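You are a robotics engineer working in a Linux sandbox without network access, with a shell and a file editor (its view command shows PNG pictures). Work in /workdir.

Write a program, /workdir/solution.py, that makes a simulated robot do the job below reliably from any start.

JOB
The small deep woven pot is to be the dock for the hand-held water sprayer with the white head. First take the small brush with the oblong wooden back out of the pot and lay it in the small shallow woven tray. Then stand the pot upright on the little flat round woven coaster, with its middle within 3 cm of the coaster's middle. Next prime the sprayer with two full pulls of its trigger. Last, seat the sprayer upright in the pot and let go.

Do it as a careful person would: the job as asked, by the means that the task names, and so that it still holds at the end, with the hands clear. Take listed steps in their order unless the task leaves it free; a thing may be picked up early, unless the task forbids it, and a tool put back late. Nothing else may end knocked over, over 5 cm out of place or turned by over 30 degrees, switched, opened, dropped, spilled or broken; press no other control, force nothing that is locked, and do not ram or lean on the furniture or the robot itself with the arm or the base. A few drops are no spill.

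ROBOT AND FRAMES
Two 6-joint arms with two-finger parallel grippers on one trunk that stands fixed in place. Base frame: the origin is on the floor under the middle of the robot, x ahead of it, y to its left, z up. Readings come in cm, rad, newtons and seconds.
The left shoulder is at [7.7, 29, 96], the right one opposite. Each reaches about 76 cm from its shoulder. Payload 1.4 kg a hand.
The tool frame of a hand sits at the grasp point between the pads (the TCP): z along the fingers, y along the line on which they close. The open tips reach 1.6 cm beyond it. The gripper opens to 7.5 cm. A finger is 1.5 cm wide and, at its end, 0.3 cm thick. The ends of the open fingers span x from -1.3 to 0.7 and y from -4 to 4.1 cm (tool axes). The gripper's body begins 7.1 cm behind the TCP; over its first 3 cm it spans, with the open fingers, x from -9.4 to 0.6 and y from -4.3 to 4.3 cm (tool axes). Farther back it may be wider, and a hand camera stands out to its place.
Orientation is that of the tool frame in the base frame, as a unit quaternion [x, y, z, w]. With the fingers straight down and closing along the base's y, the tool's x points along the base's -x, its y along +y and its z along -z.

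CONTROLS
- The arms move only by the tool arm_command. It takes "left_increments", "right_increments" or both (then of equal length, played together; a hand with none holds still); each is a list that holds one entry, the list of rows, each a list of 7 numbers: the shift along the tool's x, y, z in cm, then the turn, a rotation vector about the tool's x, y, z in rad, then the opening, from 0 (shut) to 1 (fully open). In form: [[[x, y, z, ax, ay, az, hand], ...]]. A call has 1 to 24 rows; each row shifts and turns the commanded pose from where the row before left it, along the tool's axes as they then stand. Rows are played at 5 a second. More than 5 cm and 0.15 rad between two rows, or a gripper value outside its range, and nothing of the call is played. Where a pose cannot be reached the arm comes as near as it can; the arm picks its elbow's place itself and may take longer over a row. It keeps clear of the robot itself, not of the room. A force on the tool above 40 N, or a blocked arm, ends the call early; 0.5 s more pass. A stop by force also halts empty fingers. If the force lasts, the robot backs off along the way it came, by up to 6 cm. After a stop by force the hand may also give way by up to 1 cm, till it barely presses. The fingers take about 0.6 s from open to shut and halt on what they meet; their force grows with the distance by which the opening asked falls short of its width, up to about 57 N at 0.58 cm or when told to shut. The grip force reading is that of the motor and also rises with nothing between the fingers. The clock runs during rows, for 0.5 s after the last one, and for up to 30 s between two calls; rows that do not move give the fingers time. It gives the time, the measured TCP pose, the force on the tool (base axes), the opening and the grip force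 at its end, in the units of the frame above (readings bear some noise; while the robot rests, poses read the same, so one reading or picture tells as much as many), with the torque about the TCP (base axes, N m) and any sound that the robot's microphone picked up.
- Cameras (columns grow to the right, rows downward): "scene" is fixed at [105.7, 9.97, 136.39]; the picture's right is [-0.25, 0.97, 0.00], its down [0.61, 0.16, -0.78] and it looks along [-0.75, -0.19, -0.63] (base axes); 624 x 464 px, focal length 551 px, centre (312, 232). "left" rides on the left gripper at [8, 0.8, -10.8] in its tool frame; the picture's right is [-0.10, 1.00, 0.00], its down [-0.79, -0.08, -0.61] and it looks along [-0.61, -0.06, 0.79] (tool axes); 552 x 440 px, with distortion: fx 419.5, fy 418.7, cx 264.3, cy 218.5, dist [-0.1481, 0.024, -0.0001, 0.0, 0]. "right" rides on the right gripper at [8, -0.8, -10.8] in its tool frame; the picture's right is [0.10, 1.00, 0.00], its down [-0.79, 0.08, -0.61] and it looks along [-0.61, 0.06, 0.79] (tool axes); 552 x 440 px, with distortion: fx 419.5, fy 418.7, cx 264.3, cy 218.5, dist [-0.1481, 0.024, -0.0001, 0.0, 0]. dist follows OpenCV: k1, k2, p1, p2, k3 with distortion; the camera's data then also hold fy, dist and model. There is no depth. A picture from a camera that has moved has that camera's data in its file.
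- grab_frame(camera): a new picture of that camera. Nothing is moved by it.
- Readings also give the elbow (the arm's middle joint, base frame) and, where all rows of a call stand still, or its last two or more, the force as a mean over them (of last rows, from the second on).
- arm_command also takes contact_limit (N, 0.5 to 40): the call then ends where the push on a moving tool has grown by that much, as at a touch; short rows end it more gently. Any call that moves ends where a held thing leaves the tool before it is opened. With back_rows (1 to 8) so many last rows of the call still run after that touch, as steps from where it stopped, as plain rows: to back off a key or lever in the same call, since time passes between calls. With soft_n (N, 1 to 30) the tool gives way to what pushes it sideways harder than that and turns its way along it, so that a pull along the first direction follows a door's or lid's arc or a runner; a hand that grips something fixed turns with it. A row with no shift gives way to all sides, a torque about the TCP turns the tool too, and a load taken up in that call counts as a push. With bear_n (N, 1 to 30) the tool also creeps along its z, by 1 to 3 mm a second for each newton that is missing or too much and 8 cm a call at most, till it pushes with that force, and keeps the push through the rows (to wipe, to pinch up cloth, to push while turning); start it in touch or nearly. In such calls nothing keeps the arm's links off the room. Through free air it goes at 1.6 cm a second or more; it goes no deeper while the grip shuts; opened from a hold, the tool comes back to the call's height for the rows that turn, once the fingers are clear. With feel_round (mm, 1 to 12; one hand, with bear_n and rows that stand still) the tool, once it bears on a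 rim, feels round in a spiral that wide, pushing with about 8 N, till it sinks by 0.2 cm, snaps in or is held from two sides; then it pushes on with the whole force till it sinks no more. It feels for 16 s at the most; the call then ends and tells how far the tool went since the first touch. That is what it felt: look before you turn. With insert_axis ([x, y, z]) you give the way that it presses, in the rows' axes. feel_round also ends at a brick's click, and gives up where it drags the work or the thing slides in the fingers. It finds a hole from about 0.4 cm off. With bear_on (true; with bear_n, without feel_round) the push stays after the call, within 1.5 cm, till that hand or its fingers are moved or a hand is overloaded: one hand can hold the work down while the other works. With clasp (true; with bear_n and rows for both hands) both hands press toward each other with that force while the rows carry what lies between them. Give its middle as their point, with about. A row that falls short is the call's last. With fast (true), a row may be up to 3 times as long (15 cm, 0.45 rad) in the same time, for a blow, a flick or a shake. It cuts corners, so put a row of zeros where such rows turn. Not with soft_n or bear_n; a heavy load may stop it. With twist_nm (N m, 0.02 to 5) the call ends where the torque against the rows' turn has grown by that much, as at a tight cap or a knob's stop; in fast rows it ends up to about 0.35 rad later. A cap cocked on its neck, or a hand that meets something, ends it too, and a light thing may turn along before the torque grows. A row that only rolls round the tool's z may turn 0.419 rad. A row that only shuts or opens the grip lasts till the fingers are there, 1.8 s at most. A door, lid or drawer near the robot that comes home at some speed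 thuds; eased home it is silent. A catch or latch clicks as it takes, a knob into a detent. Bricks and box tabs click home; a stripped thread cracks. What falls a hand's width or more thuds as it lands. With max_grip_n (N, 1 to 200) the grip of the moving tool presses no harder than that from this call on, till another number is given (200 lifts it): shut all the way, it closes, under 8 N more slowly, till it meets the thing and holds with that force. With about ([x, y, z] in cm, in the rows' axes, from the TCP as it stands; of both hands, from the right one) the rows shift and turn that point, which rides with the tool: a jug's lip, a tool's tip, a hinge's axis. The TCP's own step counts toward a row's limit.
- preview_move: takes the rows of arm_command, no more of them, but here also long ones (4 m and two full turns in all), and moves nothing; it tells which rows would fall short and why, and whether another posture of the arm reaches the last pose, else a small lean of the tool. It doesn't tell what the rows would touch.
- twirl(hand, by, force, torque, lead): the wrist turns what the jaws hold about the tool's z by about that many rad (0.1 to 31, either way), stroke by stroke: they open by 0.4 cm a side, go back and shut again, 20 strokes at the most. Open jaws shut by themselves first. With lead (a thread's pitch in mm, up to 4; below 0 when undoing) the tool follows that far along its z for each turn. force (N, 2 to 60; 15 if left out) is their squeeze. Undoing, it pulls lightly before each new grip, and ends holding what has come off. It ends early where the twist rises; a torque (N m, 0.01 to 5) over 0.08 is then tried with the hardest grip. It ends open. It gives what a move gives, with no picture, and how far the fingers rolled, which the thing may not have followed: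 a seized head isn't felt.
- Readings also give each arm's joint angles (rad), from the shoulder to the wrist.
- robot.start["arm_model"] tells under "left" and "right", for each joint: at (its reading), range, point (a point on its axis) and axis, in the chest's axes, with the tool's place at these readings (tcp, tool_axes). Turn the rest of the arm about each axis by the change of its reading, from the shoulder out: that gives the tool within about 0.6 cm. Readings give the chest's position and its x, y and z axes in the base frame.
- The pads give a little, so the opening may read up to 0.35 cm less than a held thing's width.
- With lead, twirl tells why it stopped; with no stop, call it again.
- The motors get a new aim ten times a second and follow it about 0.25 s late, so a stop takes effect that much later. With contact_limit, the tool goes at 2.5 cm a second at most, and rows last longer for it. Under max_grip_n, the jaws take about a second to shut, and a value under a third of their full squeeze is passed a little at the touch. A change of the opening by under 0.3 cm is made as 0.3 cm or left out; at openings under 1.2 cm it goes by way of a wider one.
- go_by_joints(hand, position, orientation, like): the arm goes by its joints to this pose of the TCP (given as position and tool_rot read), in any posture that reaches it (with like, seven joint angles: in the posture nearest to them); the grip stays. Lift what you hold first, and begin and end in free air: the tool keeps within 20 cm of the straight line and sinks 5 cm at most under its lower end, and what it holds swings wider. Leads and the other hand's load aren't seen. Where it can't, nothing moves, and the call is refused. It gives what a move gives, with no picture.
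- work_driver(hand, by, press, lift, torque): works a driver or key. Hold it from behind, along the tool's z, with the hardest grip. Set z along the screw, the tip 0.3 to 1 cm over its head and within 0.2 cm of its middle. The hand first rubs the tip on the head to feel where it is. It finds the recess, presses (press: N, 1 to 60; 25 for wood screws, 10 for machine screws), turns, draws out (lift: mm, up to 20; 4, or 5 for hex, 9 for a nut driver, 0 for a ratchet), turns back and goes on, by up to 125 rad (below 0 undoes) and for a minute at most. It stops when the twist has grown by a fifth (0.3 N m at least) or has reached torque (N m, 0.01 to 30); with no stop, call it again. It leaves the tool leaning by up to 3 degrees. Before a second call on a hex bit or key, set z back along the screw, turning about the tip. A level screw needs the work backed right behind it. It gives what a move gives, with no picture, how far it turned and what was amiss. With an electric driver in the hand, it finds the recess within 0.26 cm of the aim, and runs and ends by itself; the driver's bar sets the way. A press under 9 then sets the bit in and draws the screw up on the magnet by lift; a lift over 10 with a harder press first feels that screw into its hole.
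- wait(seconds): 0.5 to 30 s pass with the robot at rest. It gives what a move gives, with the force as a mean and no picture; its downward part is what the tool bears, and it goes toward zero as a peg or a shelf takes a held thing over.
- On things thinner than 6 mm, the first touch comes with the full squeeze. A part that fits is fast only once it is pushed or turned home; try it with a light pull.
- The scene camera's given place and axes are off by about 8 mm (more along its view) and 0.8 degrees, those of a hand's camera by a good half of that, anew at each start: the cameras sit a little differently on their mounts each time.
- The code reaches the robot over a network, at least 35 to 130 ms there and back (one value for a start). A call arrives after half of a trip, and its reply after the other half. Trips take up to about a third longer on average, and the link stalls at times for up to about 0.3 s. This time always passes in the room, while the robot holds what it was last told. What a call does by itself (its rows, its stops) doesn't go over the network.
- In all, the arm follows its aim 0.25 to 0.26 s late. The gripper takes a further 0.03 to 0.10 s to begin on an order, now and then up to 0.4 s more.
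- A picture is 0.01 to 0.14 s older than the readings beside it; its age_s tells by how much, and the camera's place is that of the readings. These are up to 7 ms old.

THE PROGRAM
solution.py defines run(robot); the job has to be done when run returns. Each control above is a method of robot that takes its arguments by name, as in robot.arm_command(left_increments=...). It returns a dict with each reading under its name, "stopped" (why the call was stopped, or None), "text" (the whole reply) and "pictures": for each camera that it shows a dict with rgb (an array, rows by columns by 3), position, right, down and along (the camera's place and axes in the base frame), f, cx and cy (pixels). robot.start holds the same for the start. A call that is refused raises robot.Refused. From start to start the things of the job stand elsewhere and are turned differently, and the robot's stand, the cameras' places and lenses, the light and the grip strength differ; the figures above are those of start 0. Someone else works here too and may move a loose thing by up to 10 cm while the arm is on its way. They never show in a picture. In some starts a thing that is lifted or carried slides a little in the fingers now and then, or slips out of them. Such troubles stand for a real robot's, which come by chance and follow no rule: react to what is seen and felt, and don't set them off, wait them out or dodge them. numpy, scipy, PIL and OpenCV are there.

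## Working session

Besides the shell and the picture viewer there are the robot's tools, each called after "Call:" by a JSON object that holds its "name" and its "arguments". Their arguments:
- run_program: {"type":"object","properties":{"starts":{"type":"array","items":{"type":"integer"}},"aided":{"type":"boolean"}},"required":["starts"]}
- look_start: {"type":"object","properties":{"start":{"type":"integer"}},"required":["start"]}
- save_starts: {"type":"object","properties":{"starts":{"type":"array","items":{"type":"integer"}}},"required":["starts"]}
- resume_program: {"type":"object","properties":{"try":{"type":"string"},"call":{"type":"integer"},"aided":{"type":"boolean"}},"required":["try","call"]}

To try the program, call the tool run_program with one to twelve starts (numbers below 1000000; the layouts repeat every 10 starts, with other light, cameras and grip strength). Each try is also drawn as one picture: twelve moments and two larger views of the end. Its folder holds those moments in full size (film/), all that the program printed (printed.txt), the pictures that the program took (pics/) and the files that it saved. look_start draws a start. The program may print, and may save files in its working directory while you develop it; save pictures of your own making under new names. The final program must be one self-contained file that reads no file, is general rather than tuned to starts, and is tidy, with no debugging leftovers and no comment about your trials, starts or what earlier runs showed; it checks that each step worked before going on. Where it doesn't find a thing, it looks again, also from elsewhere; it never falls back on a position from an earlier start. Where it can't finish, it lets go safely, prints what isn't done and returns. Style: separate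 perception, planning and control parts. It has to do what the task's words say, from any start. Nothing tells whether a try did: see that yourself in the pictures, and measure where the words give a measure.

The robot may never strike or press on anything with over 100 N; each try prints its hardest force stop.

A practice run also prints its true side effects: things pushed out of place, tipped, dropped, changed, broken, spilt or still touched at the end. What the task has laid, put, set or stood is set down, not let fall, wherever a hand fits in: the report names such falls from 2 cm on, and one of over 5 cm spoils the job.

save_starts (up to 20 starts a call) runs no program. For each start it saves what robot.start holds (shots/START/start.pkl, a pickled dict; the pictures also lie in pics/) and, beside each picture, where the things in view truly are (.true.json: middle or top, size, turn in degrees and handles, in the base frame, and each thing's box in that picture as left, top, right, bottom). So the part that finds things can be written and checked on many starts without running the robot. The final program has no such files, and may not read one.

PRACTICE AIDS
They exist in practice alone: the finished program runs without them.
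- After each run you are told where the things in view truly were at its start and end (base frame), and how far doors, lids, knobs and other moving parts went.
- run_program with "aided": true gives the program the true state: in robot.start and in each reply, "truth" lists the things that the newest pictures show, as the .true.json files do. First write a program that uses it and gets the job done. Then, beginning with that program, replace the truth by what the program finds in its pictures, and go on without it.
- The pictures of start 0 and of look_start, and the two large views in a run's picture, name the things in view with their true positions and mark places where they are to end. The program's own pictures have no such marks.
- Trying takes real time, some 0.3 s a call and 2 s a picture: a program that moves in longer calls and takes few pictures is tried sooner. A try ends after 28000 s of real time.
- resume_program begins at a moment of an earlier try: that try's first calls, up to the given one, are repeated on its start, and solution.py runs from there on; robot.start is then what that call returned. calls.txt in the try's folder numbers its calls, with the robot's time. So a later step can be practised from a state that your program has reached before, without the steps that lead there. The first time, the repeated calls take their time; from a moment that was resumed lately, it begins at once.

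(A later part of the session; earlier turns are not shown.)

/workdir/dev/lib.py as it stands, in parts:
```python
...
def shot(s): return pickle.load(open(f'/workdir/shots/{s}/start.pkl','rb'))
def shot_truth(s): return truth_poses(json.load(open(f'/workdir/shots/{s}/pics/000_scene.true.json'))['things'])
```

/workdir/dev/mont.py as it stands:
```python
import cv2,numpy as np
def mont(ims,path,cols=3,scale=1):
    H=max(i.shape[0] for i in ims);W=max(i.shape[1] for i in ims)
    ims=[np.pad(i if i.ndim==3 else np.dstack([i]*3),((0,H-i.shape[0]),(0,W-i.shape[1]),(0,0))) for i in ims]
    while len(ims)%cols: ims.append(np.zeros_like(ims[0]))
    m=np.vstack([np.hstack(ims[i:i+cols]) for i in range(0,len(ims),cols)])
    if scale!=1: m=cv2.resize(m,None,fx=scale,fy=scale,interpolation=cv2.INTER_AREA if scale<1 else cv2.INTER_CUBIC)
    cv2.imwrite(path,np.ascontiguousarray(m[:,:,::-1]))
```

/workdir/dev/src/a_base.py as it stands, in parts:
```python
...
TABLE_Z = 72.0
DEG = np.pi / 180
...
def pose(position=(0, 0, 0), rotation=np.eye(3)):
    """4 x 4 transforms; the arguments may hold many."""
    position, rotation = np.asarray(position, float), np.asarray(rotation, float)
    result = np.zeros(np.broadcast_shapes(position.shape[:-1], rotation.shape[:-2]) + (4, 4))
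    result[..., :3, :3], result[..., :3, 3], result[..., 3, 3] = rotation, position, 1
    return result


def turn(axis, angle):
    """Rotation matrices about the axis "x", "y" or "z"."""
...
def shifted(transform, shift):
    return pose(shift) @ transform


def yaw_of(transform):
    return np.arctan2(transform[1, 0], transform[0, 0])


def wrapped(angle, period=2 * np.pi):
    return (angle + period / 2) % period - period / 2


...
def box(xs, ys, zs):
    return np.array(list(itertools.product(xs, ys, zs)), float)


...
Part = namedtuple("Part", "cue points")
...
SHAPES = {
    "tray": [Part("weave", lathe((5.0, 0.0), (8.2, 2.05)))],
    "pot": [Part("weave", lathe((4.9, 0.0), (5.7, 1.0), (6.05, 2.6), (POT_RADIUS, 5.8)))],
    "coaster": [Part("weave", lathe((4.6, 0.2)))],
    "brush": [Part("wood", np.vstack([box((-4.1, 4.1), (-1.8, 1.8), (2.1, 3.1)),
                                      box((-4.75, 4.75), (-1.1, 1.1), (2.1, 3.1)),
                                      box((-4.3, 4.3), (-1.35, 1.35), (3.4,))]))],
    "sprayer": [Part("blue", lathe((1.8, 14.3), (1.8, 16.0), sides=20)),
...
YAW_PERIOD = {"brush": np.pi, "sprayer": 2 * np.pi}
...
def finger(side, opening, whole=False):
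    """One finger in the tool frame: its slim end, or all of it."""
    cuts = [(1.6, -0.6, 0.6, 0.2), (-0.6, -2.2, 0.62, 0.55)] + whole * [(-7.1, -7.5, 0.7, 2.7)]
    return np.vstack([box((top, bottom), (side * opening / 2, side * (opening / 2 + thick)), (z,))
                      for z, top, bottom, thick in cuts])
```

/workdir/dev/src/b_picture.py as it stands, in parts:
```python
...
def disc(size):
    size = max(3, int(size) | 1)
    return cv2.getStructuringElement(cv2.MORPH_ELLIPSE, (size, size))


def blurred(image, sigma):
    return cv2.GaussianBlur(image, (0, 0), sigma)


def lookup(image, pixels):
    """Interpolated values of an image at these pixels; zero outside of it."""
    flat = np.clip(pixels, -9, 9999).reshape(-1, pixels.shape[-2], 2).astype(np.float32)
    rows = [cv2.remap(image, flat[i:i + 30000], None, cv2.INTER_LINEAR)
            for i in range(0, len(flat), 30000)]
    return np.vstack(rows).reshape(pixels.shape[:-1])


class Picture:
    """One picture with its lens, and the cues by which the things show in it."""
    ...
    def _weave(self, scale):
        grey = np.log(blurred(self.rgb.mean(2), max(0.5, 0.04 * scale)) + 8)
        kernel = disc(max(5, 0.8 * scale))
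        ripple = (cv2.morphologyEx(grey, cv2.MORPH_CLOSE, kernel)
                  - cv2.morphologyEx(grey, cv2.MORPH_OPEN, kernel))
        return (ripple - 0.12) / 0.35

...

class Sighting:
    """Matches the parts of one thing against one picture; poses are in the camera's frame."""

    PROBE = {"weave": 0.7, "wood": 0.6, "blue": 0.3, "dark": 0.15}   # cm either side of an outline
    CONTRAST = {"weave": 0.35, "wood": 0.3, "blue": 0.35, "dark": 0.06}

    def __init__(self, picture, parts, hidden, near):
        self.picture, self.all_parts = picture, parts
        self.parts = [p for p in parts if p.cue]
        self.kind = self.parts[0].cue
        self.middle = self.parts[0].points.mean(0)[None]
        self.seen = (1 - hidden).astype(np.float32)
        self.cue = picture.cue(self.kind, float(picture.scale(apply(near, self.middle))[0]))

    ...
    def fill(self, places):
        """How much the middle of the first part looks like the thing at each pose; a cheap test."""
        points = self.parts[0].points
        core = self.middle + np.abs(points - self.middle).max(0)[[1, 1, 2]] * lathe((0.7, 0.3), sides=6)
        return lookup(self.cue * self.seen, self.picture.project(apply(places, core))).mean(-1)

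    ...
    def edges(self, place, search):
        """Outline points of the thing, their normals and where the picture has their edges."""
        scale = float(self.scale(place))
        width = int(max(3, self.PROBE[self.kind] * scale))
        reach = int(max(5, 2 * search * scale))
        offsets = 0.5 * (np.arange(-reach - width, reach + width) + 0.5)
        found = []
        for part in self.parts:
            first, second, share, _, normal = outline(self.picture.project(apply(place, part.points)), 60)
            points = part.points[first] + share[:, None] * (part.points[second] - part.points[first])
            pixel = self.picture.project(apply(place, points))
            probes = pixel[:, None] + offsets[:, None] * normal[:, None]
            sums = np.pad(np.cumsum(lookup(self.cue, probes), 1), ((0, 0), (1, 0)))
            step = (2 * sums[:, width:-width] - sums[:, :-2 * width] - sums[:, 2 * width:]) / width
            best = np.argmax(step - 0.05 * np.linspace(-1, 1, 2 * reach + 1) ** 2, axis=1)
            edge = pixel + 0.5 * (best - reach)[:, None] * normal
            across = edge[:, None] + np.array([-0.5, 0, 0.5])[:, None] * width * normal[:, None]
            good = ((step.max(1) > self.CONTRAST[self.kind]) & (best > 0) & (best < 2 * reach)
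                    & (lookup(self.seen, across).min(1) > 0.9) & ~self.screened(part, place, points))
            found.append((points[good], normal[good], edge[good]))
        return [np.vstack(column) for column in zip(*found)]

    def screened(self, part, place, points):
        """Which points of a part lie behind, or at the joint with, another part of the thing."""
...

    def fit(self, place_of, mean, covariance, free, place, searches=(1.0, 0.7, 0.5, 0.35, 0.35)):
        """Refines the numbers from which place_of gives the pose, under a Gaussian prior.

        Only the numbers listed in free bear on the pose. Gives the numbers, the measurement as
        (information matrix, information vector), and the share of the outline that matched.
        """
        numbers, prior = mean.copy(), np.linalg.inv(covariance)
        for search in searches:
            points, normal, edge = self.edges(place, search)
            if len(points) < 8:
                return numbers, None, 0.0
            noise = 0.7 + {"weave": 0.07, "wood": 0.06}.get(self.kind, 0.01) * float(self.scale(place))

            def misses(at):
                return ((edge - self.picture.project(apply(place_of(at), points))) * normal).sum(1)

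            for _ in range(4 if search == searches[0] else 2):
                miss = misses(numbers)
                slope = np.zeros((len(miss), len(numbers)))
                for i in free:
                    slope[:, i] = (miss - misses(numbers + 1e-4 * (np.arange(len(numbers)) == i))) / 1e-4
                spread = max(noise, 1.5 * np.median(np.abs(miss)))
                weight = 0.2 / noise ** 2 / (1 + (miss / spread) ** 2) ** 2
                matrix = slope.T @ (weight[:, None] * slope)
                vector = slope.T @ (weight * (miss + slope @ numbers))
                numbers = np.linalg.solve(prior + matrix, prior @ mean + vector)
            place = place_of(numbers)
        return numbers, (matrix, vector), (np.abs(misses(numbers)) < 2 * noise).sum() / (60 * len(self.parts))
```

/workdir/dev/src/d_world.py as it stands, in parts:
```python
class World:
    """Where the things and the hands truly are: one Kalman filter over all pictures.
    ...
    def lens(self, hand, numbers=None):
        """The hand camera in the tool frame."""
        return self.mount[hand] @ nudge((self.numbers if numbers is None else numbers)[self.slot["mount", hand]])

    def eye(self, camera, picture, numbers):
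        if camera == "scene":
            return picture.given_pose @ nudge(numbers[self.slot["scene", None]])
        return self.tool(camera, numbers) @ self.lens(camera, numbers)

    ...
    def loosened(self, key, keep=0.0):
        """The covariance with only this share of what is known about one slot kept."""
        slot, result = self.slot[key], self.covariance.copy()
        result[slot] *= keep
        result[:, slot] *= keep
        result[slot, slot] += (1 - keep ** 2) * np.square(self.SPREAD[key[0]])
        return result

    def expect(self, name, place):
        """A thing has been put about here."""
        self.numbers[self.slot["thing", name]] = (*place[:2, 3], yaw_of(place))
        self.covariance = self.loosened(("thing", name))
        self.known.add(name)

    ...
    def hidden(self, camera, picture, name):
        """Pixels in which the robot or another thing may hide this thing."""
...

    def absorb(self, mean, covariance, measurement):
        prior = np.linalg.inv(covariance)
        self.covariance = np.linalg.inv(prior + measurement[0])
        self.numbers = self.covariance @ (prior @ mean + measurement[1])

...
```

View /workdir/view/a.png

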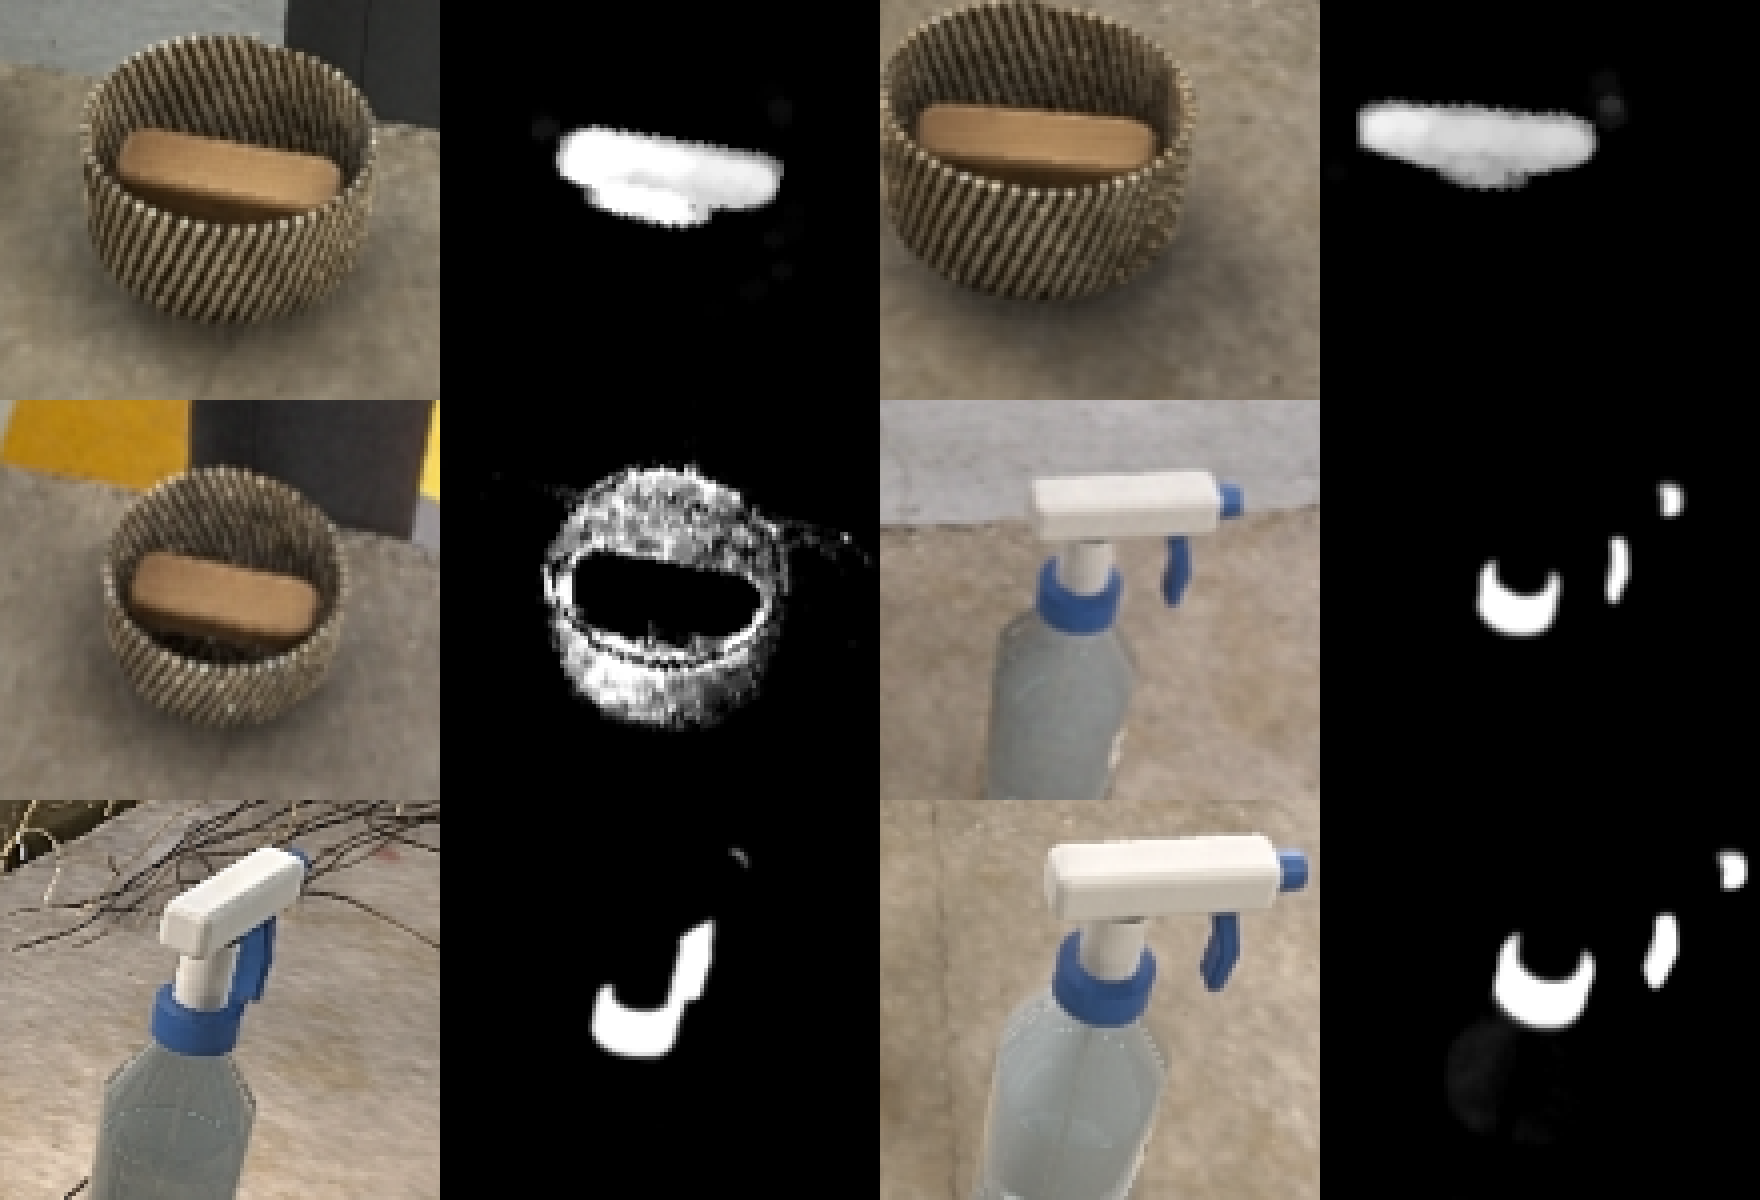

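```bash
cd /workdir/dev; python3 - <<'E'
s=open('src/b_picture.py').read()
s=s.replace('''        kernel = disc(max(5, 0.8 * scale))
''','''        kernel = disc(max(7, 0.8 * scale))
''').replace('''        return (ripple - 0.12) / 0.35''','''        return (blurred(ripple, max(0.8, 0.06 * scale)) - 0.14) / 0.26''')
s=s.replace('''        """Outline points of the thing, their normals and where the picture has their edges."""''','''        """Outline points, their normals, their edges in the picture, and how many are in view."""''')
s=s.replace('''        found = []
        for part in self.parts:''','''        found, in_view = [], 0
        for part in self.parts:''')
s=s.replace('''            across = edge[:, None] + np.array([-0.5, 0, 0.5])[:, None] * width * normal[:, None]
            good = ((step.max(1) > self.CONTRAST[self.kind]) & (best > 0) & (best < 2 * reach)
                    & (lookup(self.seen, across).min(1) > 0.9) & ~self.screened(part, place, points))
            found.append((points[good], normal[good], edge[good]))
        return [np.vstack(column) for column in zip(*found)]''','''            across = np.array([-0.5, 0, 0.5])[:, None] * width * normal[:, None]
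            shown = (lookup(self.seen, pixel[:, None] + across).min(1) > 0.9) & ~self.screened(part, place, points)
            good = (shown & (step.max(1) > self.CONTRAST[self.kind]) & (best > 0) & (best < 2 * reach)
                    & (lookup(self.seen, edge[:, None] + across).min(1) > 0.9))
            found.append((points[good], normal[good], edge[good]))
            in_view += shown.sum()
        return *(np.vstack(column) for column in zip(*found)), in_view''')
s=s.replace("points, normal, edge = self.edges(place, search)","points, normal, edge, in_view = self.edges(place, search)")
s=s.replace("return numbers, None, 0.0","return None")
s=s.replace('''        return numbers, (matrix, vector), (np.abs(misses(numbers)) < 2 * noise).sum() / (60 * len(self.parts))''','''        matched = (np.abs(misses(numbers)) < 2 * noise).sum()
        return Match(numbers, matrix, vector, matched / (60 * len(self.parts)), matched / in_view)''')
s=s.replace('''        Only the numbers listed in free bear on the pose. Gives the numbers, the measurement as
        (information matrix, information vector), and the share of the outline that matched.
''','''        Only the numbers listed in free bear on the pose. Gives a Match, or None.
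''')
s=s.replace('''class Sighting:''','''# The fitted numbers; the measurement as information matrix and vector; the share of the whole
# outline, and of the outline in view, that has an edge in the picture.
Match = namedtuple("Match", "numbers matrix vector of_whole of_view")


class Sighting:''')
s=s.replace("searches=(1.0, 0.7, 0.5, 0.35, 0.35)):","searches=(0.8, 0.6, 0.45, 0.35, 0.35)):")
open('src/b_picture.py','w').write(s)

s=open('src/a_base.py').read()
s=s.replace('''                                      box((-4.3, 4.3), (-1.35, 1.35), (3.4,))]))],''','''                                      box((-4.3, 4.3), (-1.35, 1.35), (3.4,)),
                                      box((-4.1, 4.1), (-1.4, 1.4), (0.3,))]))],''')
open('src/a_base.py','w').write(s)

s=open('src/d_world.py').read()
a=s.index('    def absorb(');
s=s[:a]+'''    def updated(self, mean, covariance, match):
        """Mean and covariance after a measurement, and how badly it agrees with this prior."""
        prior = np.linalg.inv(covariance)
        covariance = np.linalg.inv(prior + match.matrix)
        best = covariance @ (prior @ mean + match.vector)
        away = best - match.numbers
        misfit = ((best - mean) @ prior @ (best - mean) + away @ match.matrix @ away
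                  + 2 * away @ (match.matrix @ match.numbers - match.vector))
        return best, covariance, misfit

    def see_fingers(self, hand, picture):
        """Finds how the camera sits on its mount, from the ends of the open fingers."""
        def place_of(numbers):
            return np.linalg.inv(self.lens(hand, numbers))

        place = place_of(self.numbers)
        parts = [Part("dark", finger(side, self.opening[hand])) for side in (-1, 1)]
        sighting = Sighting(picture, parts + [Part(None, box((-3, 1), (-6, 6), (-0.45, -0.7)))], 0, place)
        steps = np.arange(-1.3, 1.31, 0.1)
        places = shifted(place, np.array(list(itertools.product(steps, steps, (-0.8, -0.4, 0, 0.4, 0.8)))))
        match = sighting.fit(place_of, self.numbers, self.covariance, self.slot["mount", hand],
                             places[np.argmax(sighting.score(places)[0])], (0.2, 0.12, 0.1))
        self.last = dict(match=match)
        if match is None or match.of_view < 0.7:
            return False
        self.numbers, self.covariance, _ = self.updated(self.numbers, self.covariance, match)
        return True

    def search(self, sighting, name, to_camera, heights, radius):
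        """The pose on the table that matches the picture best."""
        step = 0.6 if name in YAW_PERIOD else 1.0
        middle = self.place(name)[:3, 3]
        spans = [(c - radius, c + radius) for c in middle[:2]] if radius else self.AREA
        levels = np.arange(-round(heights / step), round(heights / step) + 1) * step
        spots = np.stack(np.meshgrid(*(np.arange(a, b, step) for a, b in spans), middle[2] + levels), -1)
        places = pose(spots.reshape(-1, 3))
        places = places[np.argsort(-sighting.fill(to_camera @ places), kind="stable")[:3000]]
        if name in YAW_PERIOD:
            if name == "sprayer":
                places = places[np.argsort(-sighting.score(to_camera @ places, parts=1)[0])]
            yaws = np.arange(0, YAW_PERIOD[name], 10 * DEG)
            places = (places[:250 if name == "brush" else 80, None] @ pose(rotation=turn("z", yaws))).reshape(-1, 4, 4)
        for finer in (0.5, 0.25):
            score = sighting.score(to_camera @ places)[0] - 0.02 * np.abs(places[:, 2, 3] - middle[2])
            best = places[np.argsort(-score)[:12]]
            shifts = finer * step * np.array(list(itertools.product((-1, 0, 1), (-1, 0, 1), (-1, 0, 1) if heights else (0,))))
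            places = shifted(best[:, None], shifts).reshape(-1, 4, 4)
        return places[np.argmax(sighting.score(to_camera @ places)[0])]

    def see(self, camera, picture, name, radius=13.0):
        """Looks for one standing thing in a picture, near its last place if it has one."""
        def place_of(numbers):
            return np.linalg.inv(self.eye(camera, picture, numbers)) @ self.place(name, numbers)

        key, known = ("thing", name), name in self.known
        to_camera = np.linalg.inv(self.eye(camera, picture, self.numbers))
        near = self.place(name) if known else pose((*np.mean(self.AREA, 1), TABLE_Z))
        sighting = Sighting(picture, SHAPES[name], self.hidden(camera, picture, name), to_camera @ near)
        found = self.search(sighting, name, to_camera, 0.0 if camera == "scene" else 3.0, radius if known else None)
        errors = [("scene", None)] if camera == "scene" else [(kind, camera) for kind in ("mount", "bias", "drift")]
        free = np.concatenate([self.slot[k] for k in errors + [key]])
        yaw = self.numbers[self.slot[key][2]]
        anew, loose = self.numbers.copy(), self.loosened(key)
        anew[self.slot[key]] = (*found[:2, 3], yaw + wrapped(yaw_of(found) - yaw, YAW_PERIOD.get(name, 1e-9)))
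        found = pose(found[:3, 3], self.place(name, anew)[:3, :3])
        match = sighting.fit(place_of, anew, loose, free if name in YAW_PERIOD else free[:-1], to_camera @ found)
        self.last = dict(match=match, found=to_camera @ found, place=place_of(match.numbers) if match else None)
        if match is None or match.of_whole < 0.2 or match.of_view < 0.55:
            return False
        self.covariance[self.slot[key], self.slot[key]] += np.square([0.1, 0.1, 0.5 * DEG])
        moved, stayed = self.updated(anew, loose, match), self.updated(self.numbers, self.covariance, match)
        self.last["chi"] = stayed[2], moved[2]
        if moved[2] > 30:
            return False
        self.numbers, self.covariance, _ = stayed if known and stayed[2] < moved[2] + 12 else moved
        self.known.add(name)
        return True
'''
open('src/d_world.py','w').write(s)
s=open('src/b_picture.py').read()
s=s.replace("self.seen = (1 - hidden).astype(np.float32)","self.seen = np.ones(picture.rgb.shape[:2], np.float32) - hidden")
open('src/b_picture.py','w').write(s)
E
cat > t2.py <<'E'
from lib import *
rng=range(int(sys.argv[1]),int(sys.argv[2])); E={n:[] for n in SHAPES}
for s in rng:
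    d=shot(s); T=shot_truth(s); w=World(d); pic=Picture(d['pictures']['scene']); t0=time.time(); o=f'{s:3d}';bad=0;es={}
    for n in ('sprayer','tray','pot','coaster','brush'):
        if n=='brush': w.expect('brush',w.place('pot'))
        ok=w.see('scene',pic,n,3); l=w.last; m=l['match']
        e=(w.place(n)-T[n])[:2,3]; ye=wrapped(yaw_of(w.place(n))-yaw_of(T[n]),YAW_PERIOD.get(n,1e-9))/DEG
        o+=f" | {n[:3]} {'' if ok else 'XXX'}{m and m.of_whole or 0:.2f}/{m and m.of_view or 0:.2f} {e[0]:4.1f} {e[1]:4.1f}"+(f' {ye:3.0f}' if n in YAW_PERIOD else '')
        bad|=(not ok) or abs(ye)>6 or m.of_view<.7
        es[n]=np.r_[e,ye]
    for n in es: E[n].append(es[n]-np.r_[es['pot'][:2],0])
    if bad: print(o,f'{time.time()-t0:.1f}s')
for n in E: print(n,np.median(E[n],0),np.std(E[n],0))
E
python3 t2.py 0 60
```

```text
  0 | spr 0.53/0.88 -1.7  0.4  -2 | tra 0.58/0.58 -1.4  0.1 | pot 0.73/0.73 -2.1  0.1 | coa 1.00/1.00 -1.4  0.4 | bru 0.42/1.00 -2.0  0.3  -0 0.7s
  1 | spr 0.57/0.91 -0.8  1.8  -1 | tra 0.85/0.85  0.1  2.0 | pot 0.63/0.63  0.3  2.0 | coa 1.00/1.00 -0.3  1.6 | bru 0.45/0.96 -0.5  1.6   3 0.5s
  3 | spr 0.45/0.86 -0.7  1.6  -0 | tra 1.00/1.00  0.6  1.8 | pot 0.88/0.88  0.9  1.6 | coa 1.00/1.00  0.3  1.6 | bru 0.53/0.76  0.1  1.6  11 0.6s
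  4 | spr 0.42/0.81 -0.5  2.6   1 | tra 0.88/0.88  1.1  2.2 | pot 1.00/1.00  1.0  2.2 | coa 1.00/1.00  0.6  2.3 | bru 0.58/0.80  0.3  2.3  11 0.8s
  5 | spr 0.54/0.96 -0.5  0.8   3 | tra XXX0.53/0.53 -43.3 13.7 | pot 0.48/0.56  0.2  0.9 | coa 1.00/1.00  0.3  0.8 | bru 0.50/0.71 -0.3  0.6   2 0.5s
  6 | spr 0.47/0.85 -1.1 -0.5   1 | tra XXX0.50/0.50 -59.3 30.2 | pot 0.57/0.74 -1.3 -0.7 | coa 1.00/1.00 -0.7 -0.3 | bru 0.38/1.00 -0.9  0.0   2 0.4s
  7 | spr 0.56/0.96  0.6  0.2  -0 | tra 0.68/0.68  1.2  0.2 | pot 0.77/0.77  1.3  0.2 | coa 1.00/1.00  0.9  0.3 | bru 0.50/0.70  0.8  0.3   3 0.6s
 10 | spr 0.48/0.85 -1.2  1.7  -2 | tra 0.80/0.80 -0.9  2.2 | pot 0.73/0.73 -0.5  2.1 | coa 1.00/1.00 -1.0  1.8 | bru 0.48/0.57 -2.2  2.0 -21 0.6s
 11 | spr 0.43/0.87 -0.3  0.1  -0 | tra 0.92/0.92  1.1  0.4 | pot XXX0.53/0.53 -38.1 -1.0 | coa 1.00/1.00  0.4  0.4 | bru XXX0.00/0.00 -38.1 -1.0 -90 0.6s
 13 | spr 0.45/0.88 -0.7 -0.5  -1 | tra 0.88/0.88 -0.1 -0.9 | pot 0.68/0.68  0.1 -0.6 | coa 1.00/1.00 -0.1 -0.6 | bru 0.65/0.83 -0.8 -0.3   0 0.5s
 16 | spr 0.53/0.91 -0.7  0.1  -1 | tra 0.60/0.60 -0.2  0.1 | pot 0.67/0.67 -0.2  0.2 | coa 1.00/1.00 -0.4  0.0 | bru 0.43/0.63 -1.3  0.4 -13 0.6s
 19 | spr 0.55/0.89 -1.7 -2.3  -1 | tra 0.55/0.55 -1.2 -3.1 | pot 0.80/0.80 -1.1 -2.9 | coa 1.00/1.00 -1.4 -2.6 | bru 0.42/0.96 -2.0 -2.7   1 0.7s
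 21 | spr 0.54/0.91 -1.2 -0.5  -1 | tra 0.97/0.97  0.4 -0.8 | pot 0.57/0.57  0.3 -1.0 | coa 1.00/1.00  0.3 -0.7 | bru 0.45/1.00 -0.3 -0.6   3 0.6s
 22 | spr 0.42/0.73 -0.8  0.5  -0 | tra 0.90/0.90  0.3  0.5 | pot 0.72/0.72  0.7  0.3 | coa 1.00/1.00  0.5  0.4 | bru 0.52/0.86 -0.4  0.4  12 0.7s
 24 | spr 0.43/0.74 -1.1  0.2   1 | tra 0.90/0.90  0.7 -0.0 | pot 0.80/0.80  0.9 -0.1 | coa 1.00/1.00  0.4  0.1 | bru XXX0.45/0.47  0.8 -0.1 -90 0.5s
 25 | spr 0.64/1.00  1.8 -0.5  -3 | tra 0.72/0.78  0.0  0.9 | pot 0.67/0.67  0.2  1.0 | coa 1.00/1.00  0.6  0.3 | bru 0.48/0.78  0.6  0.5  -0 0.5s
 26 | spr 0.55/0.94 -0.6  0.1   2 | tra 0.92/0.92  1.0  0.6 | pot 0.68/0.68  0.6  0.4 | coa 1.00/1.00  0.1  0.5 | bru 0.43/0.81 -0.3  0.3  -2 1.0s
 30 | spr 0.51/0.92 -3.2 -0.3  -1 | tra 0.63/0.63 -2.7 -0.4 | pot 0.70/0.70 -2.6 -0.4 | coa 1.00/1.00 -2.9 -0.2 | bru 0.45/0.60 -2.9 -0.1   0 0.6s
 32 | spr 0.50/0.88 -2.1  2.0  -0 | tra 0.95/0.95 -0.7  2.6 | pot 0.93/0.93 -0.4  2.2 | coa 1.00/1.00 -1.0  2.0 | bru 0.53/0.80 -1.3  2.2  13 0.6s
 33 | spr 0.43/0.74 -0.6  1.2   1 | tra 0.98/0.98  1.2  1.4 | pot 0.68/0.68  1.0  1.2 | coa 1.00/1.00  0.4  1.4 | bru 0.43/0.63 -0.2  1.2  16 0.7s
 34 | spr 0.53/0.96  1.4 -0.7   0 | tra 0.92/0.92  3.0 -0.5 | pot 0.85/0.85  3.2 -0.7 | coa 1.00/1.00  2.4 -0.8 | bru 0.43/0.63  2.7 -0.5   2 0.5s
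 35 | spr 0.55/1.00 -0.4 -0.0  -0 | tra XXX0.52/0.52 -43.3 13.7 | pot 0.65/0.74 -0.7 -0.3 | coa 1.00/1.00 -0.1 -0.1 | bru 0.47/0.90 -0.3  0.0   1 0.6s
 36 | spr 0.50/0.88  0.5 -0.9  -1 | tra 0.62/0.62  1.2 -1.1 | pot 0.82/0.82  1.0 -1.2 | coa 1.00/1.00  1.2 -1.1 | bru 0.42/0.89  1.0 -0.9  -1 0.5s
 38 | spr 0.53/0.94 -1.6 -0.3   1 | tra 0.95/0.95 -0.3 -0.1 | pot 0.67/0.69 -0.2  0.1 | coa 1.00/1.00 -0.4 -0.1 | bru 0.57/0.83 -0.8 -0.2   2 0.6s
 40 | spr 0.55/0.93 -1.6  1.1  -0 | tra 0.62/0.62 -0.7  0.6 | pot 0.68/0.68 -0.8  0.7 | coa 1.00/1.00 -1.1  1.1 | bru XXX0.40/0.47 -0.8  0.7 -90 0.5s
 43 | spr 0.31/0.56 -1.4 -0.8   1 | tra 1.00/1.00  0.8 -0.7 | pot 0.73/0.73  0.5 -1.1 | coa 1.00/1.00 -0.4 -0.3 | bru 0.43/0.87 -0.2 -0.8   9 0.6s
 44 | spr 0.40/0.68 -1.4 -0.7   0 | tra 0.85/0.85  0.4 -1.0 | pot 0.63/0.63  0.1 -1.0 | coa 1.00/1.00 -0.2 -0.5 | bru 0.45/0.96 -0.7 -0.7   2 0.7s
 45 | spr 0.51/0.90 -2.0 -0.6  -0 | tra 0.63/0.63 -1.2 -1.3 | pot 0.95/0.95 -1.2 -1.2 | coa 1.00/1.00 -1.3 -1.0 | bru 0.45/0.96 -1.6 -1.0   6 0.4s
 46 | spr 0.53/0.98 -1.9  0.4   0 | tra 0.62/0.62 -1.0 -0.4 | pot 0.65/0.65 -1.2 -0.3 | coa 1.00/1.00 -1.6 -0.0 | bru 0.45/0.73 -1.9 -0.1   7 0.6s
 47 | spr 0.56/0.97 -0.7 -0.3   1 | tra 0.55/0.55 -0.2 -0.2 | pot 0.50/0.58 -0.0 -0.0 | coa 1.00/1.00 -0.2 -0.2 | bru 0.50/0.73 -0.5 -0.3   0 0.6s
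 50 | spr 0.57/0.93 -2.4  0.7   2 | tra 0.62/0.62 -0.8  0.3 | pot 0.57/0.57 -1.0  0.6 | coa 1.00/1.00 -0.9  1.0 | bru 0.43/1.00 -1.8  0.3   5 0.5s
 51 | spr 0.44/0.89  0.6  0.2   1 | tra 0.93/0.93  2.2  0.8 | pot 0.67/0.67  2.2  0.6 | coa 1.00/1.00  1.5  0.5 | bru 0.57/0.71  1.5  0.7  -5 0.5s
 53 | spr 0.54/0.90 -1.8 -0.0   3 | tra 0.95/0.95  0.3  0.0 | pot 0.60/0.60 -0.1 -0.2 | coa 1.00/1.00 -0.5  0.2 | bru 0.43/1.00 -0.9 -0.0   4 0.4s
 54 | spr 0.53/0.96 -0.6  0.5  -0 | tra 0.90/0.90  1.4  0.5 | pot 0.93/0.93  1.6  0.3 | coa 1.00/1.00  0.9  0.5 | bru 0.50/0.68  0.6  0.2  13 0.5s
 55 | spr 0.49/0.97 -0.5  1.2   0 | tra 1.00/1.00  0.5  1.5 | pot 0.98/0.98  0.3  1.4 | coa 1.00/1.00  0.1  1.4 | bru 0.62/0.84 -0.1  1.5   8 0.5s
 56 | spr 0.51/0.88 -0.6 -0.3   1 | tra 0.88/0.88  1.1 -0.2 | pot 0.60/0.60  1.3 -0.1 | coa 1.00/1.00  0.9 -0.0 | bru 0.43/0.84  0.3 -0.0   1 0.6s
 57 | spr 0.31/0.59  0.7  2.4  -4 | tra 0.88/0.88  0.4  1.3 | pot 0.70/0.70  0.0  0.8 | coa 1.00/1.00  0.2  1.5 | bru 0.62/0.97  0.5  1.4   2 0.5s
tray [-0.05  0.17  0.  ] [11.86  4.56  0.  ]
pot [ 0.  0. -0.] [0. 0. 0.]
coaster [-0.3   0.16 -0.  ] [4.98 0.35 0.  ]
brush [-0.53  0.1   1.97] [ 0.44  0.22 20.87]
sprayer [-1.24  0.07  0.04] [5.05 0.52 1.28]
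```

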